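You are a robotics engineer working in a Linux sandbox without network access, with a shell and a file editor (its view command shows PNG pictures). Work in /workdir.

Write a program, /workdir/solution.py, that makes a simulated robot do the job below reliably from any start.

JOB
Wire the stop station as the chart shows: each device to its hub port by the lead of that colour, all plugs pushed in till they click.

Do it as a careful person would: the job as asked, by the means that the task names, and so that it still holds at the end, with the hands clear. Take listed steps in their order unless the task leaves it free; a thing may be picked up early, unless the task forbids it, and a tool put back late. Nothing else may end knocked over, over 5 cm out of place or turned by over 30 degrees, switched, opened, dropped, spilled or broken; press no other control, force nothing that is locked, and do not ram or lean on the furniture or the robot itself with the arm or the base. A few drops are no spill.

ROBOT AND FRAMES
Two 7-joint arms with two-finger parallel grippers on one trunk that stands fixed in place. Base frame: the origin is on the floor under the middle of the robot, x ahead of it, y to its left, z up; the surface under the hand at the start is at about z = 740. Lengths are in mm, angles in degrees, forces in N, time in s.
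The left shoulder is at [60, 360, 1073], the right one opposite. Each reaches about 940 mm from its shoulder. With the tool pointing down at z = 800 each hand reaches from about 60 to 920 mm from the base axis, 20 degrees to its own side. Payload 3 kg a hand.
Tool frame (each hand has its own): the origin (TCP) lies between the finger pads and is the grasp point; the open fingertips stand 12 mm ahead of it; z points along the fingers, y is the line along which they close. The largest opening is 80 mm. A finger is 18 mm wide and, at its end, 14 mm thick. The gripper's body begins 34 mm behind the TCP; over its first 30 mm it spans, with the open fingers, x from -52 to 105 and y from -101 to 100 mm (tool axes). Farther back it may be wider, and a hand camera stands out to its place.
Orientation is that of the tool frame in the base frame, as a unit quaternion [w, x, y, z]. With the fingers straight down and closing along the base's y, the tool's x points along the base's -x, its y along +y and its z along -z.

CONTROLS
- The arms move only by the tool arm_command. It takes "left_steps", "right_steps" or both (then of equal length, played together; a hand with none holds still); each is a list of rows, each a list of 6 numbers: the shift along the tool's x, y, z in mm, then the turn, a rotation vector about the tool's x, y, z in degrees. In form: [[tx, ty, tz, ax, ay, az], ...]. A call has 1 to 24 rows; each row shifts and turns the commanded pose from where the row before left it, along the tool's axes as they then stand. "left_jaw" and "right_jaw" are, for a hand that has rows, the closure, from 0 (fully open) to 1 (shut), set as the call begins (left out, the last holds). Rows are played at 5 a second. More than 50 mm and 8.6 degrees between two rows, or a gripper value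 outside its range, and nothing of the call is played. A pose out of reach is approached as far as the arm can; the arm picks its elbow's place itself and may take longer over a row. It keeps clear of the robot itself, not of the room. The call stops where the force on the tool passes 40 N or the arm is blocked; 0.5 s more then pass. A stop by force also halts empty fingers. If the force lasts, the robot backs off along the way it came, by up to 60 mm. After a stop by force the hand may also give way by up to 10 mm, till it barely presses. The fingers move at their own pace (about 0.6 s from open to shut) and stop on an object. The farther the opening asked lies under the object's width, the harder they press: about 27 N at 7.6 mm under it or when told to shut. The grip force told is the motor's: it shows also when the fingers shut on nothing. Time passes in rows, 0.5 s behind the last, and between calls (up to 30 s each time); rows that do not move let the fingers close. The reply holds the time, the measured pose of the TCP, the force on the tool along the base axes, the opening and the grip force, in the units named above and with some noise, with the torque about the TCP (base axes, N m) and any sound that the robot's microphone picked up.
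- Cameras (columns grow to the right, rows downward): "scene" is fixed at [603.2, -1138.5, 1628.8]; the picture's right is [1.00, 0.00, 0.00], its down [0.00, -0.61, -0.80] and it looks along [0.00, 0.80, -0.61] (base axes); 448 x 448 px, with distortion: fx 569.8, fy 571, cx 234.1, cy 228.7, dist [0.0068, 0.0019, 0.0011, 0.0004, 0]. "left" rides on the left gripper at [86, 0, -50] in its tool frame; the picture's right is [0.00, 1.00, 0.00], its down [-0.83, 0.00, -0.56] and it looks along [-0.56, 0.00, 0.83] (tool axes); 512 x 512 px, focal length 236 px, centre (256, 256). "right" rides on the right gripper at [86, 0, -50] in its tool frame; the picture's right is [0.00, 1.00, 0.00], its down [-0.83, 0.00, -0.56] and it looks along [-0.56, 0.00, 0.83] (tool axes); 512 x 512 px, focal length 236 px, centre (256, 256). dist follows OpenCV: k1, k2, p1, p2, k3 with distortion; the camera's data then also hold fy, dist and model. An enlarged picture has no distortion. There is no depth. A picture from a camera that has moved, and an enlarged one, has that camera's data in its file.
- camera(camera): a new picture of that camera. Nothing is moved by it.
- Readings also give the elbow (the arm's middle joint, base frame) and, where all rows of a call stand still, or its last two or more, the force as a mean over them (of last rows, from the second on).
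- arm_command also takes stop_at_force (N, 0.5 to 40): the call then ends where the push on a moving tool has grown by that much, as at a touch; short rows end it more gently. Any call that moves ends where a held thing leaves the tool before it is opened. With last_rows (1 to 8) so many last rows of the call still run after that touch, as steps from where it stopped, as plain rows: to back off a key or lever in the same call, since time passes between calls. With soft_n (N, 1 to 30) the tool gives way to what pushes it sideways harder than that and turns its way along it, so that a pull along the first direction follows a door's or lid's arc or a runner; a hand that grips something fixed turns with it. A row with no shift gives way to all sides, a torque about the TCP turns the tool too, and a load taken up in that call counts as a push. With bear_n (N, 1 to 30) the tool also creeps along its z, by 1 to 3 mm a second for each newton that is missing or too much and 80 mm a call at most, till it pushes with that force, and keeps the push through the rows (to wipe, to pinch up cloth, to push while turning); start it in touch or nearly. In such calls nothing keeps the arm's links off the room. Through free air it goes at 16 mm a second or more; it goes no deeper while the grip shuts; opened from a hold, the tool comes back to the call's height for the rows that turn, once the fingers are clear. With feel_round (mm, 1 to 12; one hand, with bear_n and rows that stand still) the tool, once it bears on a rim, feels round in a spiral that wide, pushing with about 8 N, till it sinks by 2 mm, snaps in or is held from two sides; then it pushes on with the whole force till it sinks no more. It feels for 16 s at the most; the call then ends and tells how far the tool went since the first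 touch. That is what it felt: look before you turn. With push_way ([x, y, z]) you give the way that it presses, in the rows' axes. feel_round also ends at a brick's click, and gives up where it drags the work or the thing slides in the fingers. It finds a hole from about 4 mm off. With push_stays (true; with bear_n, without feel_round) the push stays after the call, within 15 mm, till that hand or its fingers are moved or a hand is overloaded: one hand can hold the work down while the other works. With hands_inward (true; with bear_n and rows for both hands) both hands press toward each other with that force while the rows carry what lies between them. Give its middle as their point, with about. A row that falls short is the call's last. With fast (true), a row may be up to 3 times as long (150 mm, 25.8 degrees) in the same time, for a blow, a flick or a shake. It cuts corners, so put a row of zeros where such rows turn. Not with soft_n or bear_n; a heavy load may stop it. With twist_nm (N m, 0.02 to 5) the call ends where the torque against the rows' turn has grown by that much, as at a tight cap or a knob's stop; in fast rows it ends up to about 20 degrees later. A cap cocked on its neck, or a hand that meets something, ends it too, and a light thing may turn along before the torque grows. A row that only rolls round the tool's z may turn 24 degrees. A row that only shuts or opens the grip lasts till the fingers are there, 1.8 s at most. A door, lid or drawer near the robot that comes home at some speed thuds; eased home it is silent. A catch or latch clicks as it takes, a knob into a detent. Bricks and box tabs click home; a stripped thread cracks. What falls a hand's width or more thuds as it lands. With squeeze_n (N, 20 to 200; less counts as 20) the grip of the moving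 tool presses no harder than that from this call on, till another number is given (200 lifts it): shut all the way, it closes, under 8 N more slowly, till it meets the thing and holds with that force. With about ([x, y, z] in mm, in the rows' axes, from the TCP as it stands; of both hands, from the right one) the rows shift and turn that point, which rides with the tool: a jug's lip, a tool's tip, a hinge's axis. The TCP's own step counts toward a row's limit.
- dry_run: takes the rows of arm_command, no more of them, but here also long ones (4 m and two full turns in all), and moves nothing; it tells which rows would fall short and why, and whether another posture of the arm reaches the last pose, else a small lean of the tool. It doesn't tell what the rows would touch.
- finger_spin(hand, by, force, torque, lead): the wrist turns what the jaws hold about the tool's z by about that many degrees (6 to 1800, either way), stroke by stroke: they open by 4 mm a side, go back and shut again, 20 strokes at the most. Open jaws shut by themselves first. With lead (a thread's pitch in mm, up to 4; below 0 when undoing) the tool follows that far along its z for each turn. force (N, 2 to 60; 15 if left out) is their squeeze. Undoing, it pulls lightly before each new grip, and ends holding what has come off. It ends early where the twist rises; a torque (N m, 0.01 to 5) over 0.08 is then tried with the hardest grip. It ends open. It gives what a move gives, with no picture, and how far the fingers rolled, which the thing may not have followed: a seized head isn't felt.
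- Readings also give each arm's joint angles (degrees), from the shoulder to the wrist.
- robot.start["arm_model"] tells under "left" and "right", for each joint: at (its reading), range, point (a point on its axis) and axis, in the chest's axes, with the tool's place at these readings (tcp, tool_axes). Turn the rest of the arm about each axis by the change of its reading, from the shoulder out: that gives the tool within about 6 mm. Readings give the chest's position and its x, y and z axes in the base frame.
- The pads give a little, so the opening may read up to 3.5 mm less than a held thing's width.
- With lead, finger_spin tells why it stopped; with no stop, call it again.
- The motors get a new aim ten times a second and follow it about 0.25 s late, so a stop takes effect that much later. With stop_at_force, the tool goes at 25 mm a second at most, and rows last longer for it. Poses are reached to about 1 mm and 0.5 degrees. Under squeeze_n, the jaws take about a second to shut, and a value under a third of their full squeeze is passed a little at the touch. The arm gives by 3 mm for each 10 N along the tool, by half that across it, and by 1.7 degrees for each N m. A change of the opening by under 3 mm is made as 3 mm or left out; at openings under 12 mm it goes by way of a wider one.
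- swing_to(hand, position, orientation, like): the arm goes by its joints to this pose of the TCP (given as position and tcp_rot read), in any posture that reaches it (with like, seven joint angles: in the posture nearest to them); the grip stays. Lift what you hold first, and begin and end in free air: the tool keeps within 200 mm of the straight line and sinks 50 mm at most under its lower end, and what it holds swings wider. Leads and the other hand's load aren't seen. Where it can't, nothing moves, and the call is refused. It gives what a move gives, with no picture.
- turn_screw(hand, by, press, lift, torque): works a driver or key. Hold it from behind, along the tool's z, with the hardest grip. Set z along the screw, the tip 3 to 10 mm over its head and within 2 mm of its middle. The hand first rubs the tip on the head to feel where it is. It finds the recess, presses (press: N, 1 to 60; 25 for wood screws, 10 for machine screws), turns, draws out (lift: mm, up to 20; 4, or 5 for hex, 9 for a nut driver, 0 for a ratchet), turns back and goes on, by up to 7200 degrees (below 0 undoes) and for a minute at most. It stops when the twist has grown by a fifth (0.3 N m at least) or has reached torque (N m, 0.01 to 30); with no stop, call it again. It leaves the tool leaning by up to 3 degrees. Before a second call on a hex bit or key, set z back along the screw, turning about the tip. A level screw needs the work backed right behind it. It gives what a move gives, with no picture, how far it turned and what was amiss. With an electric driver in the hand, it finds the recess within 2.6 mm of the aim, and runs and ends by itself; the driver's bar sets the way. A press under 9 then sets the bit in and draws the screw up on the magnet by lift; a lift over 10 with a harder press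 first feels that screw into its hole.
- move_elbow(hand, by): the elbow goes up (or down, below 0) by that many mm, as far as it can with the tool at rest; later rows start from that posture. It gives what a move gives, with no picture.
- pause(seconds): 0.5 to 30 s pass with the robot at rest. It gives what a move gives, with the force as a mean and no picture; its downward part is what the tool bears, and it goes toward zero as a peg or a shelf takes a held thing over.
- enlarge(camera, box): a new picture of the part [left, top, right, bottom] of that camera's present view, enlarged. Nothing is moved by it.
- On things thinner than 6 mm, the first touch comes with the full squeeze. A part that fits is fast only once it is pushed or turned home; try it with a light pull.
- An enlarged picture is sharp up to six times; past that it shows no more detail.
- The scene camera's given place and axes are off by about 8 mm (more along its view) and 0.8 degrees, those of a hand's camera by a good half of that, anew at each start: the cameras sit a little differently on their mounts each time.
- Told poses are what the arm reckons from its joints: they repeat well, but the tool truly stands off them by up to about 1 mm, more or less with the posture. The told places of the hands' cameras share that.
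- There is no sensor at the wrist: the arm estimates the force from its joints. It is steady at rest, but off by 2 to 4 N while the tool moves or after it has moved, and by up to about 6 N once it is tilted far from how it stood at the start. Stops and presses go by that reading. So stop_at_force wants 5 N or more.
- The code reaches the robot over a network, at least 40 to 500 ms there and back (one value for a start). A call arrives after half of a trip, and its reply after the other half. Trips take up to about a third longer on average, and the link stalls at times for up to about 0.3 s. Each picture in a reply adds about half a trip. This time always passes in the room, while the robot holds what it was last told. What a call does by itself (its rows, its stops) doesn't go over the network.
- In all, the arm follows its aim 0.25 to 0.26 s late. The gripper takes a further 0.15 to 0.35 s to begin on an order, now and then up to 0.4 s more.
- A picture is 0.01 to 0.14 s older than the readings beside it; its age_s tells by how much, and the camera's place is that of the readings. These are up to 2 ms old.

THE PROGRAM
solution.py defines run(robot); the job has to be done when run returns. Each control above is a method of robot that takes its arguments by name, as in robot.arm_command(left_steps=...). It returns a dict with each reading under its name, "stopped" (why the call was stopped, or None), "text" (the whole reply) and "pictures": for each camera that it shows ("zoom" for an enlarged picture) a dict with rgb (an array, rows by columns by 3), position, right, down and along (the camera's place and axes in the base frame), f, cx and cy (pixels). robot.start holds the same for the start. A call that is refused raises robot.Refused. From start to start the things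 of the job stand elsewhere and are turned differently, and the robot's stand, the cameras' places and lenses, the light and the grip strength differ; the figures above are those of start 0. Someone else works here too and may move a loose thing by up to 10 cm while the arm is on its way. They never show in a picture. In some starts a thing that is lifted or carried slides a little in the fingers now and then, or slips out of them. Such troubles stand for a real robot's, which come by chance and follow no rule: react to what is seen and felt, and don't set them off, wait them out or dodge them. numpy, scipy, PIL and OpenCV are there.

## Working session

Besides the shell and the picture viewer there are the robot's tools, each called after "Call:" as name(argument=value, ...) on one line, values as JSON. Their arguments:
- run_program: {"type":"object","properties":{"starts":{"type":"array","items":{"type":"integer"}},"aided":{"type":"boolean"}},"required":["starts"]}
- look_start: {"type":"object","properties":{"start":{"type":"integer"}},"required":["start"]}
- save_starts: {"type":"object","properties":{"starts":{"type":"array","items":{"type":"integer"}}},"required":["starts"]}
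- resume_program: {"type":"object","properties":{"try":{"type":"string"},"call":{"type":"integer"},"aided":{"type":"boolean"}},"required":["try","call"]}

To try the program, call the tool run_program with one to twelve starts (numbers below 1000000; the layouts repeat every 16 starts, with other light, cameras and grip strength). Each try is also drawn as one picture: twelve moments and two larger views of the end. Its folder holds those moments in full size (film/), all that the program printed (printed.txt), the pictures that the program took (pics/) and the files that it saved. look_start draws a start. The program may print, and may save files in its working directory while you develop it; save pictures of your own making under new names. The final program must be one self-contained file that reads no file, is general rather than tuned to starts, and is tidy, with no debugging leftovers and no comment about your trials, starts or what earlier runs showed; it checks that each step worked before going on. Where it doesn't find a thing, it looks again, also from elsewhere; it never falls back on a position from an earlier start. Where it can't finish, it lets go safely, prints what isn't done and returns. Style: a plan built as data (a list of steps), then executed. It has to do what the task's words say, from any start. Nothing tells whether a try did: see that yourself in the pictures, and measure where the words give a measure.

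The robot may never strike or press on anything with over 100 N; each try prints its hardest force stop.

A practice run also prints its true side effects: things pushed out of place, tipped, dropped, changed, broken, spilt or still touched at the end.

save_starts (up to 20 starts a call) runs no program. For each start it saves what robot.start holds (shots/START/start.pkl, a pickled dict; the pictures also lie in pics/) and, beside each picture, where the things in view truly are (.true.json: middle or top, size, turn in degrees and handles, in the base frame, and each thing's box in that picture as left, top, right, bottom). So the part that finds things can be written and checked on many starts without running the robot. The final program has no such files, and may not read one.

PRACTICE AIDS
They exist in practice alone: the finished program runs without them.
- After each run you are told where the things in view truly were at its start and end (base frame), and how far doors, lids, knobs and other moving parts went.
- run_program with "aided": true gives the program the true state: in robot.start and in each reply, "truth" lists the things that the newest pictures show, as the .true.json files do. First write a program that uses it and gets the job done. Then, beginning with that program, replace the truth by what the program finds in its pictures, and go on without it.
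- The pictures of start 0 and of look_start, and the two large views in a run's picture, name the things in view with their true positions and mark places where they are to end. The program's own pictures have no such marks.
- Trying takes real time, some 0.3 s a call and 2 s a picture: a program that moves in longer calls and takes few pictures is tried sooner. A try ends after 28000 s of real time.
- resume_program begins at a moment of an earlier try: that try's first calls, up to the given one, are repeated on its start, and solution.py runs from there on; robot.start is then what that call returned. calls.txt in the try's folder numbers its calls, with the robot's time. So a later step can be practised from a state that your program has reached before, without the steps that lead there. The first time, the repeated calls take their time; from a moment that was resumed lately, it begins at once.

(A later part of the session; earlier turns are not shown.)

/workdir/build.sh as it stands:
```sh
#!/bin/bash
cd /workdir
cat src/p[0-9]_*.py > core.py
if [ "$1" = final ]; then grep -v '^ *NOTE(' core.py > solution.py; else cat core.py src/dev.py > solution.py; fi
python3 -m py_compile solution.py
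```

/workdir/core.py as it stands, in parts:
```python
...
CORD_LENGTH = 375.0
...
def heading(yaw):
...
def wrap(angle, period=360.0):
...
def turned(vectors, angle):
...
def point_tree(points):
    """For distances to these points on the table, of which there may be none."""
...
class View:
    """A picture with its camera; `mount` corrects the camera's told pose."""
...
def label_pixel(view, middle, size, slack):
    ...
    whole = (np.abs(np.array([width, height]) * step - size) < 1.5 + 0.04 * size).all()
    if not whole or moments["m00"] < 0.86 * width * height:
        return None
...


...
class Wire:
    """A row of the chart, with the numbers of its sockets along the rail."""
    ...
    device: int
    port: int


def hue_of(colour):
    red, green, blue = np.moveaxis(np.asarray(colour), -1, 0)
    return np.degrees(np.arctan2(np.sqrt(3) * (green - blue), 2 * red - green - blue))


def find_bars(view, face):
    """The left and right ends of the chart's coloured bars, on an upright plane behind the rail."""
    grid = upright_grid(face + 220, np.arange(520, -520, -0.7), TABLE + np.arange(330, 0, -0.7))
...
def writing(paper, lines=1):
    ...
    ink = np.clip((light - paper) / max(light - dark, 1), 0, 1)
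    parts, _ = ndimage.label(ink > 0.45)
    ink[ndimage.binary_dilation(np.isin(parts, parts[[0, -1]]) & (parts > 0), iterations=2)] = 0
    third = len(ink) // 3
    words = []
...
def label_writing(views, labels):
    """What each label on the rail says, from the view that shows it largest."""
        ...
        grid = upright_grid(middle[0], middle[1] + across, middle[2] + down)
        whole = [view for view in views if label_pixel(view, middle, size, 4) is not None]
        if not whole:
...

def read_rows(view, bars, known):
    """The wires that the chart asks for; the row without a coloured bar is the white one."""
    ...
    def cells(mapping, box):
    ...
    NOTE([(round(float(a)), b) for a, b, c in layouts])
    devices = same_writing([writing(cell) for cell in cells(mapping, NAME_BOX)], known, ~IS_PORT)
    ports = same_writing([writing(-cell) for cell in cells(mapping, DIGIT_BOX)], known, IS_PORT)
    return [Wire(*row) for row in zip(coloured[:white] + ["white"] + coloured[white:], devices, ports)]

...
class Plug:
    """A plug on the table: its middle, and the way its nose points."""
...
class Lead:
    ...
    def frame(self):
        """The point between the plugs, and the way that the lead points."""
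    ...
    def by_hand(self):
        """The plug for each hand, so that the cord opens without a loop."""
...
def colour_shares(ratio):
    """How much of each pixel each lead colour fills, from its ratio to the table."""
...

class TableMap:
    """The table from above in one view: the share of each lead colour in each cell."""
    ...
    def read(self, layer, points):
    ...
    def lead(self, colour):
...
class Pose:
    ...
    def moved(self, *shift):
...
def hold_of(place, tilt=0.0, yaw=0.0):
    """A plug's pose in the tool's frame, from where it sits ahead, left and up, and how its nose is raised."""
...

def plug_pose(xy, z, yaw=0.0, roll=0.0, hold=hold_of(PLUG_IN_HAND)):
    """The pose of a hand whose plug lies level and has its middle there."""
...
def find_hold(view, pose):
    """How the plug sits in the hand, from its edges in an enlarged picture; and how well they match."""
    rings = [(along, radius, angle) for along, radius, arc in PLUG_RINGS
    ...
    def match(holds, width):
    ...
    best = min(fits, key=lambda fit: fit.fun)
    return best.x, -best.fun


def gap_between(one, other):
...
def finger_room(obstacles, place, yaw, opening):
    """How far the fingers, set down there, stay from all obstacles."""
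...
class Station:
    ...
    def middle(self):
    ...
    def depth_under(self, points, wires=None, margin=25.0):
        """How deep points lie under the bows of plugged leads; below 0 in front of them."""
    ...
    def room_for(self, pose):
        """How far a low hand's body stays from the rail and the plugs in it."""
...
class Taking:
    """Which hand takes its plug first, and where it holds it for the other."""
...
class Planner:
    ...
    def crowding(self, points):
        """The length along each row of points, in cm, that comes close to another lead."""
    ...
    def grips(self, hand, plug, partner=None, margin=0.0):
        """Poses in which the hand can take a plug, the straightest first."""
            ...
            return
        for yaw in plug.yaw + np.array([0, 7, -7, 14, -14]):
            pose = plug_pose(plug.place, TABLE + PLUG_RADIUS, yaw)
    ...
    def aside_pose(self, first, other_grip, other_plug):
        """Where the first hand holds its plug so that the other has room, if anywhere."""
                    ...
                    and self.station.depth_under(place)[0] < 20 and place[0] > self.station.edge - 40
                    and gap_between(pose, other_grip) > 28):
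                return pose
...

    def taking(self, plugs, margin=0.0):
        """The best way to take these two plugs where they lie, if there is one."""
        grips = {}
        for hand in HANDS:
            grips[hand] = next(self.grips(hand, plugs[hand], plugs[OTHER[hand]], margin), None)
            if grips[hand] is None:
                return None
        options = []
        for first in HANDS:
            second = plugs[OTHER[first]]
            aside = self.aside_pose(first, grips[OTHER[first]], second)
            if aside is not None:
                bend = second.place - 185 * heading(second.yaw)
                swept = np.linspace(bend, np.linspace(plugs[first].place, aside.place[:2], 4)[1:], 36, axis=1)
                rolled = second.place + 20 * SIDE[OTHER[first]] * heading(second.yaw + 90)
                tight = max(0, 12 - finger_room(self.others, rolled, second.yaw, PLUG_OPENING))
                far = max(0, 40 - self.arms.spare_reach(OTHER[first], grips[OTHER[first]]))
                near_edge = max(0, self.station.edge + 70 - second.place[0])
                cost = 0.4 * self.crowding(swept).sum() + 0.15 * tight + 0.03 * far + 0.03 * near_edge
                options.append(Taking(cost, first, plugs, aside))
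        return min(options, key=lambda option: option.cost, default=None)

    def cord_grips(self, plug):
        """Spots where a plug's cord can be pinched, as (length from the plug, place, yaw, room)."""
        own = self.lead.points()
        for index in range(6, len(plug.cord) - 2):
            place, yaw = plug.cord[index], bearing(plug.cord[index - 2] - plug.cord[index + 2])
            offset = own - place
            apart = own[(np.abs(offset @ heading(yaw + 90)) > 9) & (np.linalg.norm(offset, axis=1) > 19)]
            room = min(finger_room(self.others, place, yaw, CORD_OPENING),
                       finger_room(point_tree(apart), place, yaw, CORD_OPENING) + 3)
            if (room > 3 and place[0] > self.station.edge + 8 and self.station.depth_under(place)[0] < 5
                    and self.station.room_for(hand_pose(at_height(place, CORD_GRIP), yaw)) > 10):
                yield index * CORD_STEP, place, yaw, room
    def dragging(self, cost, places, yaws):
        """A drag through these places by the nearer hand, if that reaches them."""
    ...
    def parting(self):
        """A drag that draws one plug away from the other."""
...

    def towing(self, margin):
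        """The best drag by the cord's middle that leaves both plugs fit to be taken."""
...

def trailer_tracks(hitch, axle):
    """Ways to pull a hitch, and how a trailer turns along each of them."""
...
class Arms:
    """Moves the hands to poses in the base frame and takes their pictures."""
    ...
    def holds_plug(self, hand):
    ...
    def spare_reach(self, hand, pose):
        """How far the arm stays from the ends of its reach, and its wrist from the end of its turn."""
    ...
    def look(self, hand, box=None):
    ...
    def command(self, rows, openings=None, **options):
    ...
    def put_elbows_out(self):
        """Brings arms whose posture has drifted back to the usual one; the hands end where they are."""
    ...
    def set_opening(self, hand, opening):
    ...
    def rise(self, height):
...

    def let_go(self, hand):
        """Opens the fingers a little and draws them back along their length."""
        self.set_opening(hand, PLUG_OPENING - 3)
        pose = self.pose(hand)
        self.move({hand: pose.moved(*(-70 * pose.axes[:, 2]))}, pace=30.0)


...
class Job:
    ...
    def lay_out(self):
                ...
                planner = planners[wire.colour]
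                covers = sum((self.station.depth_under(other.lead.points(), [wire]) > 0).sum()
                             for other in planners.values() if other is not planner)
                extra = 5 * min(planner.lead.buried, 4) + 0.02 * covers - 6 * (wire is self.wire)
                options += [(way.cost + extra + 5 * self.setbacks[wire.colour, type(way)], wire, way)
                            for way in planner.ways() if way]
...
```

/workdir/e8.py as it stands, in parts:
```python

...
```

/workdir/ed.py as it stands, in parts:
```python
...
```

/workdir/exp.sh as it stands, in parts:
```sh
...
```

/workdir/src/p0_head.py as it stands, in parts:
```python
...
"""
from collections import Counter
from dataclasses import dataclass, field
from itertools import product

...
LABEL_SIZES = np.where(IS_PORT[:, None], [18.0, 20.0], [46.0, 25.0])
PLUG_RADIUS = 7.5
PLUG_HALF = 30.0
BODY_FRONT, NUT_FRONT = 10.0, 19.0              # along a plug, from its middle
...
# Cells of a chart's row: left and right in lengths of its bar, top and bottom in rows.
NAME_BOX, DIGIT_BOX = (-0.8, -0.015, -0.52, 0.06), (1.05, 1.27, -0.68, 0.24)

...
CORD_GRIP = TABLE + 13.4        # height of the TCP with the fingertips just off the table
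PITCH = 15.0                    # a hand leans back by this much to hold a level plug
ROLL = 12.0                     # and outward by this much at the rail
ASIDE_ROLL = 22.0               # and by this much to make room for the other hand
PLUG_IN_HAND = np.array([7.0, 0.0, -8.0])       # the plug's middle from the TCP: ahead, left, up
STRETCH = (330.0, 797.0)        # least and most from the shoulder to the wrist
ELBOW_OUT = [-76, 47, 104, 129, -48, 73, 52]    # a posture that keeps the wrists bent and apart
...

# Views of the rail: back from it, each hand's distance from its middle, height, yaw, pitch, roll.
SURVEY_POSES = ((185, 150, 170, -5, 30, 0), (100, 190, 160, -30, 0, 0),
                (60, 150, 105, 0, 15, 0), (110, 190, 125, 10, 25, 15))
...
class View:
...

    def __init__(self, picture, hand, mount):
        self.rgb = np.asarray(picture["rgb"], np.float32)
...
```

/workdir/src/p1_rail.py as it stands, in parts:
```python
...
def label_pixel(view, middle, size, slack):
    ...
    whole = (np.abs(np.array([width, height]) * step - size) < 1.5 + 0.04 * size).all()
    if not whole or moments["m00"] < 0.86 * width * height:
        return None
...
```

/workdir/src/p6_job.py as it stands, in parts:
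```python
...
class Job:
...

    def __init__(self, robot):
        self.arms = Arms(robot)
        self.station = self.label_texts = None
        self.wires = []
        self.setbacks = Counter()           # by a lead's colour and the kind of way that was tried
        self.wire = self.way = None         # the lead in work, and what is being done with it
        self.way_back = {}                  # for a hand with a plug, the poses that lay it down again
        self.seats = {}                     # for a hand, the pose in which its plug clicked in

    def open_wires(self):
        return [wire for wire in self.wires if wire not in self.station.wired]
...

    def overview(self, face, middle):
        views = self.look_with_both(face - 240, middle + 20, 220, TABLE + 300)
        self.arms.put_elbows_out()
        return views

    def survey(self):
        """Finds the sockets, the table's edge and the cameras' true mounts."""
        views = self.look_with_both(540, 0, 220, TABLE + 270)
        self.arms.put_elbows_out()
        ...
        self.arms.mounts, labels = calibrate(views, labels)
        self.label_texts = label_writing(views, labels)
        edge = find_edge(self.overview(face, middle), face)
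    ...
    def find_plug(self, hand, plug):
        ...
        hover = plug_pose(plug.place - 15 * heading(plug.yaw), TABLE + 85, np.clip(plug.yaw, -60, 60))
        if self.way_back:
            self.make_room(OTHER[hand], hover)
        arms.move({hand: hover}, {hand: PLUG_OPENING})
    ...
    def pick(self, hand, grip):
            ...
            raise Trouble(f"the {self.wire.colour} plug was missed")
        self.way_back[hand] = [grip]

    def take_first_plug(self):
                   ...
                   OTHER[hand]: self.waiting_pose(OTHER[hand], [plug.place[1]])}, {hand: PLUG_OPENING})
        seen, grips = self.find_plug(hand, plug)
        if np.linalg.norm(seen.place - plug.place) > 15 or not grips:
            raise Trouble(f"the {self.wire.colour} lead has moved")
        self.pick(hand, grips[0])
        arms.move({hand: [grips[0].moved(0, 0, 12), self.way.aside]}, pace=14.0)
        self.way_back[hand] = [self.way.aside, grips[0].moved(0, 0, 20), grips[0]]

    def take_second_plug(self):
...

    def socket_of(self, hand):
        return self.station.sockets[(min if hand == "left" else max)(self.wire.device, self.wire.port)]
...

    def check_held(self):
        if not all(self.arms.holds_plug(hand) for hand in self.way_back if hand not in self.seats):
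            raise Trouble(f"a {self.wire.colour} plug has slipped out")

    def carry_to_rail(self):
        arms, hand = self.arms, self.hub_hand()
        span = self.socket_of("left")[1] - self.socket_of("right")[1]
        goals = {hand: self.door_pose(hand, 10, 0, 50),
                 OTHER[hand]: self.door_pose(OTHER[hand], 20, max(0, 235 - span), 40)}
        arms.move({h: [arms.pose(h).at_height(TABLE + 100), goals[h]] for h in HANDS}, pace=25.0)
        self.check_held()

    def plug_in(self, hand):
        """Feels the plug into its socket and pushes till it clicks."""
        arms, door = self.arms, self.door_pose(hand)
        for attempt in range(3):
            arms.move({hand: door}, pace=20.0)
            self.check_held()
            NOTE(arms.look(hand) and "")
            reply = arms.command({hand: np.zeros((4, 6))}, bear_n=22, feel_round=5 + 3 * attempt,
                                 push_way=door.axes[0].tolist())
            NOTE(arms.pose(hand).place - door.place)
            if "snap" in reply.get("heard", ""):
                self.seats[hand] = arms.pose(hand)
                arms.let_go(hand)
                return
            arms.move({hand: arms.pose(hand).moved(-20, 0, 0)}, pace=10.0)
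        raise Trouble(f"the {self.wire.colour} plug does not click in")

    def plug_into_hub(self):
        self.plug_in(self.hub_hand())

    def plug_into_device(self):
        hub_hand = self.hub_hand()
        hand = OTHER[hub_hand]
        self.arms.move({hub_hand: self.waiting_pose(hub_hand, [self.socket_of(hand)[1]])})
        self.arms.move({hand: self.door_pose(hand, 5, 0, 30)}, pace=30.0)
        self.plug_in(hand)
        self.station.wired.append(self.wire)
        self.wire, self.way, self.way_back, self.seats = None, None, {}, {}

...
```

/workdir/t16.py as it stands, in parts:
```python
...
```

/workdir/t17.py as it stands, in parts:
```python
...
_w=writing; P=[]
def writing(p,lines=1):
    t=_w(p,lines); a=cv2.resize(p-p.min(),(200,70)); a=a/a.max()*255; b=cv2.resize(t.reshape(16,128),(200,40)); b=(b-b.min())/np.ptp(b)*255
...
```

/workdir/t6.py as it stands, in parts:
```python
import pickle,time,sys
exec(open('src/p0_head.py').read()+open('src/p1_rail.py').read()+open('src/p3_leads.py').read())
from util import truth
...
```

View /workdir/v/s.png

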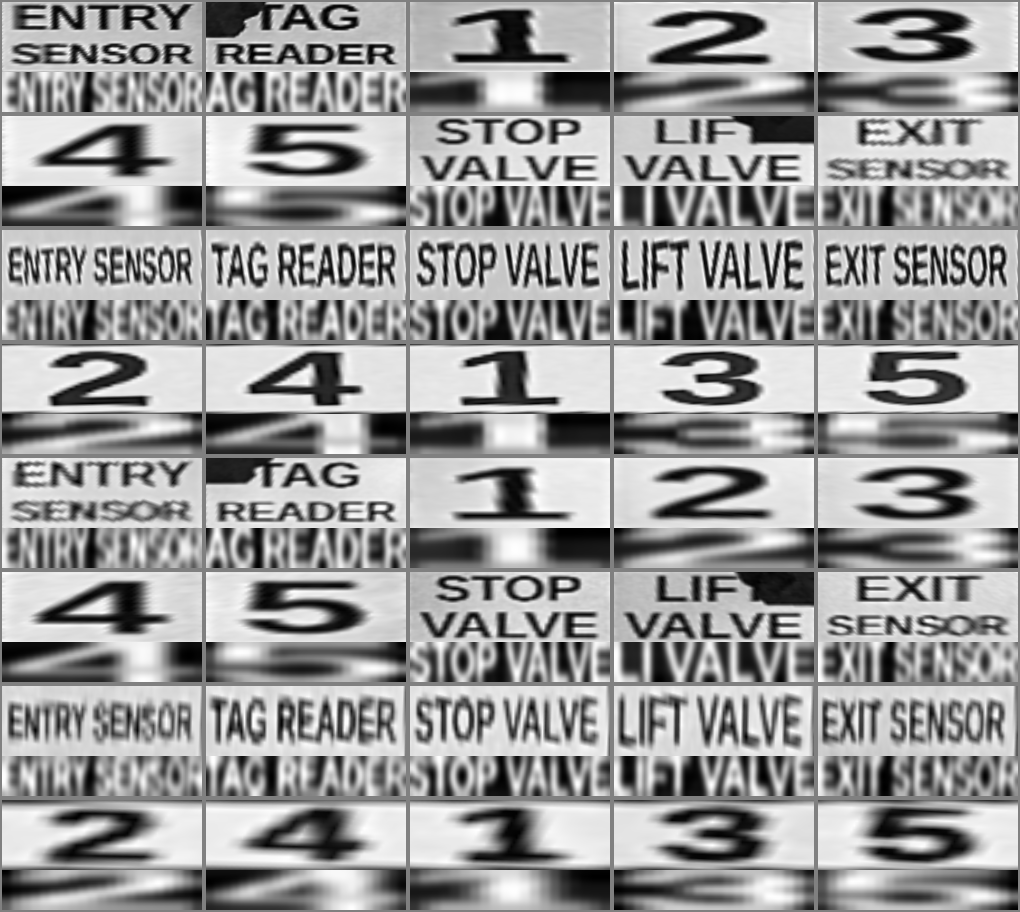

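```bash
cd /workdir && python3 - <<'EOF'
from ed import *
sub('p2','''    parts, _ = ndimage.label(ink > 0.45)
    ink[ndimage.binary_dilation(np.isin(parts, parts[[0, -1]]) & (parts > 0), iterations=2)] = 0
''','''    parts, _ = ndimage.label(ink > 0.4)
    rims = [(*parts[0], *parts[-1]), np.intersect1d(parts[0], parts[-1])][paper.shape[1] > 2 * len(paper) or lines > 1]
    ink[ndimage.binary_dilation(np.isin(parts, rims) & (parts > 0), iterations=2)] = 0
''',
'whole = [view for view in views if label_pixel(view, middle, size, 4) is not None]',
'whole = [view for view in views if view.clear_of_fingers(grid).all() and view.sample(grid)[1].all()]')
cut('p2','    rims = ','    third =','''    for number, box in enumerate(ndimage.find_objects(parts), 1):
        if np.equal(parts[box].shape, parts.shape).any():
            ink[ndimage.binary_dilation(parts == number, iterations=2)] = 0
''')
EOF
./build.sh; python3 t16.py; cat > t18.py <<'EOF'
exec(open('lg.py').read())
src=open('src/p1_rail.py').read().replace('    if not whole or moments','    if whole: F.append((round(moments["m00"]/((width-1)*(height-1)),3),bool(size[0]>20),bool(view.clear_of_fingers(middle+[0,0,size[1]/2]))))\n    if not whole or moments')
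exec(src)
for run in ('018.0','018.1','018.2','018.4','019.3','019.6'):
    L,st=load(run); F=[]
    V=[l['view'] for l in L if 'survey' in l['tag']][:10]
    for v in V:
        for m,s in zip(st.sockets+np.outer(LABEL_RISE,[0,0,1]),LABEL_SIZES): label_pixel(v,m,s,4)
    print(run,len(F),sorted(F)[:9])
EOF
python3 t18.py
```

```text
[113, 146, 474, 507]
[(176, 0), (120, 1), (102, 2), (128, 3), (38, 4)]
[[0.87, -0.01, 0.15, 0.17, 0.19], [0.08, 0.9, 0.05, -0.08, 0.35], [0.2, 0.15, 0.9, 0.06, -0.1], [0.17, -0.03, 0.01, 0.95, 0.22], [0.3, 0.38, -0.12, 0.18, 0.87]]
[[0.12, 0.94, 0.25, 0.07, -0.18], [0.15, 0.03, 0.2, 0.88, 0.02], [0.97, 0.08, -0.05, -0.03, -0.16], [-0.07, 0.57, 0.56, 0.34, 0.29], [-0.15, -0.03, 0.05, 0.1, 0.88]]
[Wire(colour='yellow', device=np.int64(0), port=np.int64(3)), Wire(colour='green', device=np.int64(1), port=np.int64(5)), Wire(colour='red', device=np.int64(7), port=np.int64(2)), Wire(colour='blue', device=np.int64(8), port=np.int64(4)), Wire(colour='white', device=np.int64(9), port=np.int64(6))]
[72, 131, 240, 300]
[(186, 0), (164, 1), (145, 2), (181, 3), (116, 4)]
[[0.81, -0.1, 0.25, 0.16, 0.14], [-0.04, 0.85, -0.03, -0.04, 0.41], [0.26, 0.01, 0.89, 0.06, -0.13], [0.16, 0.02, 0.22, 0.94, 0.22], [0.18, 0.38, -0.14, 0.16, 0.81]]
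some writing cannot be read
[188, 112, 390, 314]
[(181, 0), (148, 1), (125, 2), (160, 3), (96, 4)]
[[0.14, -0.09, 0.18, 0.27, 0.14], [0.04, 0.83, -0.01, -0.05, 0.38], [0.26, 0.05, 0.89, 0.07, -0.08], [0.15, 0.01, 0.2, 0.96, 0.22], [0.3, 0.38, -0.1, 0.21, 0.88]]
the chart cannot be read
018.0 58 [(0.904, True, False), (0.905, True, False), (0.954, False, False), (0.961, False, False), (0.962, False, False), (0.964, False, True), (0.965, False, False), (0.966, False, False), (0.967, False, False)]
018.1 57 [(0.892, True, False), (0.894, True, False), (0.957, False, False), (0.963, False, False), (0.968, False, False), (0.969, False, False), (0.971, False, False), (0.972, False, False), (0.976, False, False)]
018.2 57 [(0.891, True, False), (0.9, True, False), (0.962, False, False), (0.966, False, False), (0.97, False, False), (0.97, False, False), (0.972, False, False), (0.972, False, False), (0.972, False, True)]
018.4 58 [(0.73, False, False), (0.82, True, False), (0.875, False, False), (0.898, True, False), (0.953, False, False), (0.958, False, False), (0.96, False, False), (0.962, False, False), (0.962, False, True)]
019.3 53 [(0.721, False, False), (0.817, False, True), (0.85, False, False), (0.917, False, False), (0.937, True, False), (0.958, False, True), (0.961, False, False), (0.961, False, True), (0.962, False, False)]
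019.6 55 [(0.899, True, False), (0.935, True, False), (0.962, False, False), (0.965, False, False), (0.965, False, False), (0.968, False, False), (0.97, False, False), (0.97, False, True), (0.971, False, False)]
```

```bash
cd /workdir && python3 - <<'EOF'
from ed import *
sub('p1','moments["m00"] < 0.86 * width * height','moments["m00"] < 0.95 * (width - 1) * (height - 1)')
cut('p2','def writing(','def read_rows','''def label_writing(views, middle, size, lines):
    """What a label on the rail says, set in one line, from the nearest view that shows all of it."""
    across, down = (np.arange(half, -half, -0.25) for half in size / 2 - 0.8)
    grid = upright_grid(middle[0], middle[1] + across, middle[2] + down)
    whole = [view for view in views if view.clear_of_fingers(grid).all() and view.sample(grid)[1].all()]
    if not whole:
        raise Trouble("a label is not seen")
    paper = min(whole, key=lambda view: np.linalg.norm(view.place - middle)).sample(grid)[0].mean(-1)
    dark, light = np.percentile(paper, [4, 80])
    ink = np.clip((light - paper) / max(light - dark, 1), 0, 1)
    third = len(ink) // 3
    words = []
    for line in np.split(ink, [third + ink[third:-third].sum(1).argmin()] if lines == 2 else []):
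        rows, columns = np.nonzero(line[1:-1, 4:-4] > 0.5)
        if len(rows) < 100:
            raise Trouble("a label cannot be read")
        word = line[rows.min() + 1:rows.max() + 2, columns.min() + 4:columns.max() + 5]
        words += [cv2.resize(word, (32 * word.shape[1] // len(word), 32)), np.zeros((32, 13), np.float32)]
    return np.hstack(words[:-1])


def same_writing(cells, texts, among, widths, heights):
    """For each cell with light writing, the number of the label that says the same."""
    def likeness(cell, text):
        cell = cv2.GaussianBlur(cell, (0, 0), 1.2)
        patterns = (np.pad(cv2.resize(text, None, fx=width * cell.shape[1] / text.shape[1],
                                      fy=height * len(cell) / len(text), interpolation=cv2.INTER_AREA), 2)
                    for width, height in product(np.linspace(*widths, 13), np.linspace(*heights, 5)))
        return max(cv2.matchTemplate(cell, pattern, cv2.TM_CCOEFF_NORMED).max() for pattern in patterns)

    numbers = np.flatnonzero(among)
    scores = np.array([[likeness(cell, texts[number]) for number in numbers] for cell in cells])
    rows, columns = optimize.linear_sum_assignment(-scores)
    NOTE((100 * scores[rows, columns]).round(), (100 * np.sort(scores)[:, -2]).round())
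    if (scores[rows, columns] < np.maximum(scores.max(1) - 0.03, 0.5)).any():
        raise Trouble("the chart cannot be read")
    return numbers[columns].tolist()


''')
cut('p2','    devices = same','    return [Wire','''    devices = same_writing([-cell for cell in cells(mapping, NAME_BOX)], texts, ~IS_PORT, (0.76, 0.94), (0.35, 0.6))
    ports = same_writing(cells(mapping, DIGIT_BOX), texts, IS_PORT, (0.35, 0.6), (0.6, 0.76))
''')
sub('p2','def read_rows(view, bars, known)','def read_rows(view, bars, texts)')
sub('p0','(-0.8, -0.015, -0.52, 0.06), (1.05, 1.27, -0.68, 0.24)','(-0.83, 0.01, -0.6, 0.14), (1.04, 1.28, -0.7, 0.26)')
sub('p6','self.label_texts = label_writing(views, labels)','self.label_texts = [label_writing(views, *label) for label in zip(labels, LABEL_SIZES, 2 - IS_PORT)]')
EOF
./exp.sh e8.py; sed -i 's/known=label_writing.*/known=[label_writing(V,*l) for l in zip(st.sockets+np.outer(LABEL_RISE,[0,0,1]),LABEL_SIZES,2-IS_PORT)]/' t16.py; time python3 t16.py
```

```text
[113, 146, 474, 507]
[(176, 0), (120, 1), (102, 2), (127, 3), (38, 4)]Traceback (most recent call last):
  File "/workdir/t16.py", line 8, in <module>
    try: print(read_rows(v,bars,known))
               ~~~~~~~~~^^^^^^^^^^^^^^
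  File "<string>", line 357, in read_rows
  File "<string>", line 330, in same_writing
  File "<string>", line 327, in likeness
  File "<string>", line 327, in <genexpr>
cv2.error: OpenCV(4.12.0) /io/opencv/modules/imgproc/src/templmatch.cpp:1168: error: (-215:Assertion failed) (depth == CV_8U || depth == CV_32F) && type == _templ.type() && _img.dims() <= 2 in function 'matchTemplate'


real	0m0.784s
user	0m0.871s
sys	0m0.115s
```

```bash
cd /workdir && python3 - <<'EOF'
from ed import *
sub('p2','np.zeros((32, 13), np.float32)]\n    return np.hstack(words[:-1])','np.zeros((32, 13))]\n    return np.hstack(words[:-1]).astype(np.float32)')
EOF
./exp.sh e8.py;  time python3 t16.py
```

```text
[113, 146, 474, 507]
[(176, 0), (120, 1), (102, 2), (127, 3), (38, 4)]
[88. 89. 87. 94. 85.] [63. 43. 57. 51. 44.]
[95. 94. 94. 94. 88.] [68. 76. 68. 70. 62.]
[Wire(colour='yellow', device=0, port=3), Wire(colour='green', device=1, port=5), Wire(colour='red', device=7, port=2), Wire(colour='blue', device=8, port=4), Wire(colour='white', device=9, port=6)]
[72, 131, 240, 300]
[(188, 0), (163, 1), (137, 2), (185, 3), (112, 4)]
[78. 82. 89. 88. 84.] [64. 47. 54. 47. 47.]
[91. 90. 93. 90. 92.] [64. 70. 64. 77. 57.]
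[Wire(colour='yellow', device=0, port=3), Wire(colour='green', device=1, port=5), Wire(colour='red', device=7, port=2), Wire(colour='blue', device=8, port=4), Wire(colour='white', device=9, port=6)]
[188, 112, 390, 314]
[(183, 0), (142, 1), (116, 2), (152, 3), (93, 4)]
[83. 85. 89. 90. 85.] [65. 46. 56. 48. 48.]
[94. 93. 95. 94. 92.] [65. 74. 73. 74. 58.]
[Wire(colour='yellow', device=0, port=3), Wire(colour='green', device=1, port=5), Wire(colour='red', device=7, port=2), Wire(colour='blue', device=8, port=4), Wire(colour='white', device=9, port=6)]
real	0m8.308s
user	0m8.018s
sys	0m0.496s
```

```bash
cd /workdir && python3 - <<'EOF'
from ed import *
sub('p0','PITCH = 15.0 ','PITCH = 20.0 ',
'ROLL = 12.0                     # and outward by this much at the rail\n','',
'# and by this much to make room','# and outward by this much to make room',
'[7.0, 0.0, -8.0]','[9.0, 0.0, -8.0]',
'STRETCH = ','''PLUG_BOX = [186, 275, 326, 415]                 # the part of a hand's picture that shows its plug
BROW = np.array([-35.0, 0.0, -45.0])            # the point of a hand that comes nearest to a housing
HANDS_APART = 245.0             # the least distance of two upright hands side by side
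STRETCH = ''',
'PLUG_RADIUS = 7.5\n','''HOUSING_RISE = np.where(IS_PORT, 43.0, 59.0)    # from a socket up to where a hand's brow clears its housing
PLUG_RADIUS = 7.5
''',
'from collections import Counter\n','from collections import Counter\nfrom contextlib import suppress\n')
sub('p2','''    port: int
''','''    port: int
    way_back: dict = field(default_factory=dict, compare=False)     # by hand: poses that lay its plug down again
    seats: dict = field(default_factory=dict, compare=False)        # by hand: the pose in which its plug clicked

    def socket(self, hand):
        return (min if hand == "left" else max)(self.device, self.port)

    def hand_at(self, socket):
        return "left" if socket == self.socket("left") else "right"
''')
sub('p3','class TableMap:','''def shows_plug(view, socket, colour):
    """Whether a plug of this colour is seen standing in a socket."""
    def sample(xs, ys, z):
        return view.sample(at_height(np.stack(np.meshgrid(socket[0] + xs, socket[1] + ys), -1), z))

    plug, shown = sample(np.arange(-34, -11.0), np.arange(-3, 4.0), socket[2] + 3)
    table, seen = sample(np.arange(-260, -60.0, 4), np.arange(-200, 200.0, 4), TABLE)
    return shown.all() and colour_shares((plug + 2) / (np.median(table[seen], axis=0) + 2))[colour].mean() > 0.3


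class TableMap:''')
sub('p4','def plug_pose(xy, z, yaw=0.0, roll=0.0, hold=hold_of(PLUG_IN_HAND)):','''USUAL_HOLD = hold_of(PLUG_IN_HAND)


def plug_pose(xy, z, yaw=0.0, roll=0.0, hold=USUAL_HOLD):''',
'''    return best.x, -best.fun
''','''    NOTE("", best.x, -100 * best.fun)
    if -best.fun < 0.5:
        raise Trouble("the plug is not seen in the hand")
    return hold_of(best.x[:3], *best.x[3:])
''','in an enlarged picture; and how well they match.','in an enlarged picture.')
cut('p5','    def let_go',None,'''    def let_go(self, hand):
        """Opens the fingers a little and draws them back along their length."""
        self.set_opening(hand, max(PLUG_OPENING - 3, self.width(hand)))
        pose = self.pose(hand)
        self.move({hand: pose.moved(*(-70 * pose.axes[:, 2]))}, pace=30.0)
''')
cut('p6','    def __init__','    def open_wires','''    def __init__(self, robot):
        self.arms = Arms(robot)
        self.station = self.label_texts = None
        self.wires = []
        self.wire = self.way = None         # the lead in work, and what is being done with it
        self.setbacks = Counter()           # by a lead's colour and the kind of way that was tried
        self.failures = 0                   # since the last lead was plugged in

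''')
cut('p6','    def overview','    def survey','''    def overview(self, face, middle):
        back, aside, height = OVERVIEWS[self.failures % len(OVERVIEWS)]
        views = self.look_with_both(face - back, middle + aside, 220, TABLE + height)
        self.arms.put_elbows_out()
        return views

''')
sub('p6','views = self.look_with_both(540, 0, 220, TABLE + 270)','views = self.overview(780, -20)',
'        if self.way_back:\n','        if self.wire.way_back:\n',
'        self.way_back[hand] = [grip]','        self.wire.way_back[hand] = [grip]',
'        self.way_back[hand] = [self.way.aside, grips[0].moved(0, 0, 20), grips[0]]\n','        self.wire.way_back[hand] = [self.way.aside, grips[0].moved(0, 0, 20), grips[0]]\n        self.check_held()\n',
'''            seen, grips = self.find_plug(hand, plug)
            moved''','''            seen, grips = self.find_plug(hand, plug)
            self.check_held()
            moved''')
sub('p0','SURVEY_POSES = ','''OVERVIEWS = ((240, 20, 300), (200, -40, 280), (220, 70, 250))     # back from the rail, aside, height
SURVEY_POSES = ''')
cut('p6','    def socket_of',None,'''    def check_held(self):
        if not all(self.arms.holds_plug(hand) for hand in self.wire.way_back if hand not in self.wire.seats):
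            raise Trouble(f"a {self.wire.colour} plug has slipped out")

    def door_pose(self, hand, back=0.0, up=0.0, hold=USUAL_HOLD):
        """The hand with its plug's nose just before its socket."""
        x, y, z = self.station.sockets[self.wire.socket(hand)]
        return plug_pose([x - PLUG_HALF - 6 - back, y], z + up, hold=hold)

    def standby_pose(self, hand):
        """Where a hand keeps its plug while the other one works at its socket."""
        span = np.ptp(self.station.sockets[[self.wire.device, self.wire.port], 1])
        return self.door_pose(hand, 25, 45).moved(0, SIDE[hand] * max(0, HANDS_APART + 15 - span), 0)

    def carry_to_rail(self):
        arms, hand = self.arms, self.wire.hand_at(self.wire.device)
        goals = {hand: self.door_pose(hand, 15, 45), OTHER[hand]: self.standby_pose(OTHER[hand])}
        arms.move({h: [arms.pose(h).moved(*(20 * SIDE[h] * arms.pose(h).axes[:2, 1]), 65), goals[h]] for h in HANDS},
                  pace=25.0)
        self.check_held()

    def plug_in(self, socket):
        """Sets the plug straight before its socket, feels it in and pushes till it clicks."""
        arms, hand, hold = self.arms, self.wire.hand_at(socket), USUAL_HOLD
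        for push, spiral in PUSHES:
            arms.move({hand: self.door_pose(hand, 15, 8, hold)}, pace=20.0)
            self.check_held()
            hold = find_hold(arms.look(hand, PLUG_BOX), arms.pose(hand))
            door = self.door_pose(hand, hold=hold)
            if (door.place + door.axes @ BROW)[2] < self.station.sockets[socket, 2] + HOUSING_RISE[socket] - 1:
                raise Trouble(f"the {self.wire.colour} plug has slid too far in the fingers")
            arms.move({hand: [door.moved(-8, 0, 0), door]}, pace=8.0)
            self.check_held()
            reply = arms.command({hand: np.zeros((4, 6))}, bear_n=push, feel_round=spiral,
                                 push_way=door.axes[0].tolist())
            NOTE(arms.pose(hand).place - door.place)
            if "snap" in reply.get("heard", ""):
                self.wire.seats[hand] = arms.pose(hand)
                arms.let_go(hand)
                return
            arms.move({hand: arms.pose(hand).moved(-25, 0, 0)}, pace=8.0)
        raise Trouble(f"the {self.wire.colour} plug does not click in")

    def plug_into_device(self):
        self.plug_in(self.wire.device)
        hand = self.wire.hand_at(self.wire.device)
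        self.arms.move({hand: self.waiting_pose(hand, [self.station.sockets[self.wire.port, 1]])})

    def plug_into_hub(self):
        self.arms.move({self.wire.hand_at(self.wire.port): self.door_pose(self.wire.hand_at(self.wire.port), 15, 40)})
        self.plug_in(self.wire.port)
        self.station.wired.append(self.wire)
        self.wire, self.way, self.failures = None, None, 0

    def inspect(self):
        """Looks that all plugs which were pushed in still stand in their sockets."""
        station = self.station
        views = self.look_with_both(station.face - 120, station.middle, 150, TABLE + 200, 0, 10)
        for wire in station.wired:
            out = [hand for hand in HANDS
                   if not any(shows_plug(view, station.sockets[wire.socket(hand)], wire.colour) for view in views)]
            if out:
                station.wired.remove(wire)
                self.wire, wire.seats = wire, {hand: wire.seats[hand] for hand in HANDS if hand not in out}
                raise Trouble(f"a {wire.colour} plug has come out")

    def pull_out(self):
        """Takes a plug of the lead in work that is in its socket, and pulls it out."""
        arms = self.arms
        while self.wire and self.wire.seats:
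            hand, seat = self.wire.seats.popitem()
            other = OTHER[hand]
            if not arms.holds_plug(other):
                arms.let_go(other)
            arms.move({other: [arms.pose(other).moved(-20, 0, 20), self.standby_pose(other).moved(0, 0, 30)]}, pace=25.0)
            arms.move({hand: seat.moved(*(-70 * seat.axes[:, 2]))}, {hand: PLUG_OPENING - 3})
            arms.lower(hand, seat.moved(-3, 0, 0))
            arms.set_opening(hand, SHUT)
            arms.move({hand: seat.moved(-35, 0, 0)}, pace=4.0)

    def lay_back(self):
        """Lays the plugs that are still held back where they were taken."""
        arms, way_back = self.arms, self.wire.way_back if self.wire else {}
        holding = [hand for hand in way_back if arms.holds_plug(hand)]
        for hand in HANDS:
            if holding and hand not in holding:
                arms.let_go(hand)
                ys = [pose.place[1] for pose in way_back[OTHER[hand]] + [arms.pose(OTHER[hand])]]
                arms.move({hand: [arms.pose(hand).moved(0, 0, 40), self.waiting_pose(hand, ys)]})
        if len(way_back) == 2 and holding:
            arms.move({h: [arms.pose(h).moved(-15, 10 * SIDE[h], 45), way_back[h][0].moved(0, 15 * SIDE[h], 65),
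                           way_back[h][0].moved(0, 0, 20)] for h in holding}, pace=20.0)
        for hand in reversed(holding):
            arms.move({hand: way_back[hand][:-1] + [way_back[hand][-1].moved(0, 0, 25)]}, pace=14.0)
            arms.put_down(hand, way_back[hand][-1])
            if hand != holding[0]:
                arms.move({hand: self.waiting_pose(hand, [pose.place[1] for pose in way_back[OTHER[hand]]])})

    def free_hands(self):
        """Sets down whatever the hands still hold, and lifts them clear."""
        arms, wire, way = self.arms, self.wire, self.way
        self.way = None
        if wire:
            wire.way_back, wire.seats = {}, {}
            self.setbacks[wire.colour, type(way)] += 1
        for hand in HANDS:
            pose = arms.pose(hand)
            with suppress(Trouble):
                if arms.holds_plug(hand) and self.station:
                    pose = pose.moved(min(0, self.station.face - 150 - pose.place[0]), 0, 0)
                    arms.move({hand: pose}, pace=15.0)
                    arms.put_down(hand, pose.at_height(TABLE + 20))
            with suppress(Trouble):
                if arms.holds_plug(hand) or arms.pose(hand).place[2] < TABLE + 80:
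                    arms.let_go(hand)
        arms.rise(TABLE + 200)

    def all_wired(self):
        return not self.open_wires()


# ---------------------------------------------------------------- the plan

@dataclass
class Stage:
    """Steps that are gone through till a goal is reached, or till they have failed so often in a row."""
    goal: str
    steps: list
    reached: callable
    patience: int


PLAN = [
    Stage("finding the sockets", [Job.survey], lambda job: job.station, 3),
    Stage("reading the chart", [Job.read_chart], lambda job: job.wires, 2),
    Stage("plugging in the leads", [Job.lay_out, Job.take_first_plug, Job.take_second_plug, Job.carry_to_rail,
                                    Job.plug_into_device, Job.plug_into_hub, Job.inspect], Job.all_wired, 10),
]
RECOVERY = [Job.pull_out, Job.lay_back, Job.free_hands]
MOST_ROUNDS = 40


def run(robot):
    job = Job(robot)
    for stage in PLAN:
        job.failures = 0
        for _ in range(MOST_ROUNDS):
            if stage.reached(job) or job.failures >= stage.patience:
                break
            try:
                for step in stage.steps:
                    NOTE(step.__name__)
                    step(job)
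            except Trouble as trouble:
                NOTE("TROUBLE", step.__name__, trouble, job.arms.look("left") and job.arms.look("right") and "")
                job.failures += 1
                for step in RECOVERY:
                    try:
                        NOTE(step.__name__)
                        step(job)
                    except Trouble as trouble:
                        NOTE("TROUBLE recover", step.__name__, trouble)
        if not stage.reached(job):
            print(f"Not done: {stage.goal}.", *(f"The {wire.colour} lead is not in." for wire in job.open_wires()))
            return
    print("All leads are plugged in as the chart shows.")
''')
sub('p5','    def let_go','''    def put_down(self, hand, pose):
        """Lowers the hand till it is at a pose or meets something, and lets go."""
        with suppress(Trouble):
            self.move({hand: pose}, pace=4.0, stop_at_force=10)
        self.let_go(hand)

    def let_go''')
sub('p0','# Views of the rail','''PUSHES = ((24, 5), (28, 8), (30, 11))           # for each go at a socket: the force, and the width of the search

# Views of the rail''')
EOF
./build.sh; cat t7.py
```

```text
import pickle,time,sys,os
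os.chdir('/workdir'); exec(open('core.py').read()); os.chdir('v'); exec(open('../src/dev.py').read()); os.chdir('..')
_OUT=sys.stdout
from util import truth,load
D=pickle.load(open('cal.pkl','rb'))
class R: pass
for s in map(int,sys.argv[1:]):
    L={l['tag']:l for l in pickle.load(open(f'runs/011_start{s}/log.pkl','rb'))}
    V={t:View(l['pic'],l['hand'],D[s][0][l['hand']]) for t,l in L.items()}
    r=R(); r.start=load(s); job=Job(r); lab=D[s][1]
    print(s,lab[4],'edge',find_edge([V['ol'],V['or']],lab[4][0]))
    job.station=Station(lab-np.outer(LABEL_RISE,[0,0,1]),lab[:,0].mean()-345)
    job.wires=[Wire("yellow", 0, 3), Wire("green", 1, 5), Wire("red", 7, 2), Wire("blue", 8, 4), Wire("white", 9, 6)]
    job.look_with_both=lambda *a:[V['ol'],V['or']]
    def stop(*d): raise Trouble()
    job.draw=stop
    t=time.time()
    _f=_fmt
    def NOTE(o,p): print(_fmt(o))
    try: job.lay_out()
    except Trouble: pass
    print('time',time.time()-t)
```

```bash
cd /workdir && python3 - <<'EOF'
from ed import *
sub('p4','for yaw in plug.yaw + np.array([0, 7, -7, 14, -14]):','for yaw in plug.yaw + np.array([0, 7, -7, 14, -14, 21, -21][:5 if margin >= 0 else 7]):',
'gap_between(pose, other_grip) > 28','gap_between(pose, other_grip) > 12')
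cut('p4','    def taking(','    def cord_grips','''    def taking(self, plugs, margin=0.0):
        """The best way to take these two plugs where they lie, if there is one."""
        if not all(next(self.grips(hand, plugs[hand], plugs[OTHER[hand]], margin), None) for hand in HANDS):
            return None
        options = []
        for first, hand in OTHER.items():
            second, side = plugs[hand], SIDE[hand]
            swung = Plug(second.place + turned(np.array([11, -8 * side]), second.yaw), second.yaw + 14 * side)
            grip = next(self.grips(hand, swung, margin=margin / 2), None)
            aside = grip and self.aside_pose(first, grip, second)
            if aside:
                bend = second.place - 185 * heading(second.yaw)
                swept = np.linspace(bend, np.linspace(plugs[first].place, aside.place[:2], 4)[1:], 36, axis=1)
                rolled = second.place + 20 * side * heading(second.yaw + 90)
                tight = max(0, 12 - finger_room(self.others, rolled, second.yaw, PLUG_OPENING))
                far = max(0, 40 - self.arms.spare_reach(hand, grip)) + max(0, 25 - self.station.room_for(grip))
                near_edge = max(0, self.station.edge + 70 - second.place[0])
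                cost = 0.4 * self.crowding(swept).sum() + 0.15 * tight + 0.04 * far + 0.03 * near_edge
                options.append(Taking(cost, first, plugs, aside))
        return min(options, key=lambda option: option.cost, default=None)

    def cost_at(self, middle, yaw):
        """What it would cost to take a pair of plugs from about this place."""
        pair = {hand: Plug(middle + 26 * side * heading(yaw + 90), wrap(yaw)) for hand, side in SIDE.items()}
        cost = np.inf
        for margin, risk in ((6.0, 5.0), (18.0, 1.5), (32.0, 0.0)):
            taking = self.taking(pair, margin)
            if not taking:
                break
            cost = min(cost, taking.cost + risk)
        return cost

''')
sub('p4','and self.station.depth_under(place)[0] < 5\n','and self.station.depth_under(place)[0] < 60\n')
cut('p4','    def towing(','def trailer_tracks','''    def towing(self):
        """The best drag by the cord's middle that leaves both plugs fit to be taken."""
        grips = [(0.025 * abs(length - CORD_LENGTH / 2) + 0.3 * max(0, 10 - room)
                  + 0.05 * max(0, self.station.depth_under(place)[0]), length, *place, yaw)
                 for plug in self.lead.plugs for length, place, yaw, room in self.cord_grips(plug)]
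        if not grips:
            return None
        grip_cost, length, *place, grip_yaw = min(grips)
        middle, yaw = self.lead.frame()
        slack = max(0, min(length, CORD_LENGTH - length) + 20 - np.linalg.norm(middle - place))
        hitches, turns = trailer_tracks(np.array(place), middle)
        points = self.lead.points()[::2] - place
        travels = np.linalg.norm(np.diff(hitches, axis=1), axis=2).sum(1)
        costs = 3 + grip_cost + 0.008 * travels + 0.02 * np.maximum(0, self.station.edge - hitches[:, -1, 0])
        costs += 0.015 * np.abs(wrap(yaw + turns[:, -1])) + 0.015 * np.abs(turns[:, -1])
        for stage, weight in ((3, 0.6), (6, 0.6), (9, 0.6), (-1, 2.5)):
            costs += weight * self.crowding(np.array([hitch + turned(points, turn) for hitch, turn
                                                      in zip(hitches[:, stage], turns[:, stage])]))
        best = None
        for index in np.argsort(costs):
            bound, turn = best.cost if best else np.inf, turns[index, -1]
            if costs[index] > bound:
                break
            trail = middle - place + min(slack, travels[index] / 2) * heading(yaw)
            cost = costs[index] + self.cost_at(hitches[index, -1] + turned(trail, turn), yaw + turn)
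            if cost < bound:
                best = self.dragging(cost, hitches[index], grip_yaw + turns[index]) or best
        return best

    def ways(self):
        """What can be done with the lead as it lies."""
        plugs = self.lead.plugs
        taking = self.taking(self.lead.by_hand()) if len(plugs) == 2 else None
        if not plugs or taking and taking.cost < 3:
            return [taking]
        close = len(plugs) == 2 and point_tree(plugs[0].points()).query(plugs[1].points())[0].min() < 38
        return [taking, close and self.cost_at(*self.lead.frame()) < 12 and self.parting() or self.towing()]


''')
sub('p6','''                covers = sum((self.station.depth_under(other.lead.points(), [wire]) > 0).sum()
                             for other in planners.values() if other is not planner)
                extra = 5 * min(planner.lead.buried, 4) + 0.02 * covers - 6 * (wire is self.wire)
''','''                under = [self.station.depth_under(other.lead.points(), self.station.wired + [wire]) > 0
                         for other in planners.values() if other is not planner and other.lead.plugs]
                covers = sum(2 * part.mean() + 30 * max(0, part.mean() - 0.75) for part in under)
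                extra = 5 * min(planner.lead.buried, 4) + covers - 6 * (wire is self.wire)
''')
EOF
./build.sh; cat > t7.py <<'EOF'
import pickle,time,sys,os
os.chdir('/workdir'); exec(open('core.py').read()); os.chdir('v'); exec(open('../src/dev.py').read()); os.chdir('..')
_OUT=sys.stdout
from util import truth,load
D=pickle.load(open('cal.pkl','rb'))
class R: pass
for s in map(int,sys.argv[1:]):
    L={l['tag']:l for l in pickle.load(open(f'runs/011_start{s}/log.pkl','rb'))}
    V={t:View(l['pic'],l['hand'],D[s][0][l['hand']]) for t,l in L.items()}
    r=R(); r.start=load(s); job=Job(r); lab=D[s][1]
    job.station=Station(lab-np.outer(LABEL_RISE,[0,0,1]),lab[:,0].mean()-345)
    job.wires=[Wire("yellow", 0, 3), Wire("green", 1, 5), Wire("red", 7, 2), Wire("blue", 8, 4), Wire("white", 9, 6)]
    job.overview=lambda *a:[V['ol'],V['or']]
    def stop(*d): raise Trouble()
    job.draw=stop
    t=time.time()
    def NOTE(o,p): print(s,[(round(float(c),1),w.colour,type(y).__name__[0]) for c,w,y in sorted(o,key=lambda a:a[0])],end=' ')
    try: job.lay_out()
    except Trouble: pass
    print('time %.1f'%(time.time()-t))
EOF
python3 t7.py 0 1 2 3 4 5 6 7 8 9 10 11
```

```text
0 [(3.4, 'green', 'T'), (4.9, 'blue', 'T'), (5.0, 'blue', 'D'), (5.0, 'yellow', 'D'), (9.5, 'white', 'D'), (13.4, 'red', 'D')] time 3.4
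1 [(0.1, 'blue', 'T'), (4.7, 'white', 'D'), (8.6, 'red', 'D'), (9.4, 'yellow', 'D')] time 3.0
2 [(10.9, 'white', 'D'), (22.3, 'red', 'D'), (26.5, 'yellow', 'D'), (27.8, 'blue', 'T'), (35.2, 'blue', 'D')] time 3.6
3 [(3.1, 'green', 'T'), (3.7, 'yellow', 'T'), (5.2, 'blue', 'D'), (5.9, 'white', 'D'), (10.6, 'red', 'D')] time 3.8
4 [(0.8, 'blue', 'T'), (4.3, 'yellow', 'T'), (4.5, 'white', 'D'), (7.3, 'red', 'T'), (7.4, 'white', 'T'), (9.7, 'yellow', 'D'), (9.7, 'red', 'D'), (48.0, 'green', 'D')] time 2.6
5 [(2.2, 'green', 'T'), (4.4, 'white', 'T'), (5.1, 'yellow', 'T'), (5.7, 'red', 'D'), (6.9, 'yellow', 'D'), (8.0, 'white', 'D'), (8.4, 'blue', 'D')] time 2.9
6 [(1.2, 'white', 'T'), (1.3, 'yellow', 'T'), (3.7, 'blue', 'D'), (11.3, 'green', 'D'), (14.4, 'red', 'D')] time 3.4
7 [(2.3, 'yellow', 'T'), (2.6, 'blue', 'T'), (7.6, 'red', 'D'), (19.4, 'green', 'T'), (27.9, 'green', 'D'), (38.5, 'white', 'D')] time 3.6
8 [(1.9, 'blue', 'T'), (3.3, 'white', 'T'), (5.6, 'red', 'D'), (9.3, 'yellow', 'D')] time 2.7
9 [(0.9, 'yellow', 'T'), (3.4, 'blue', 'T'), (8.2, 'red', 'D'), (8.4, 'white', 'D'), (9.3, 'green', 'D')] time 3.4
10 [(5.0, 'yellow', 'T'), (6.3, 'green', 'D'), (8.7, 'red', 'D'), (14.5, 'white', 'D'), (20.4, 'blue', 'T'), (26.7, 'yellow', 'D')] time 3.2
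11 [(0.6, 'blue', 'T'), (1.3, 'yellow', 'T'), (1.4, 'white', 'T'), (6.5, 'red', 'D'), (25.9, 'green', 'D')] time 2.9
```

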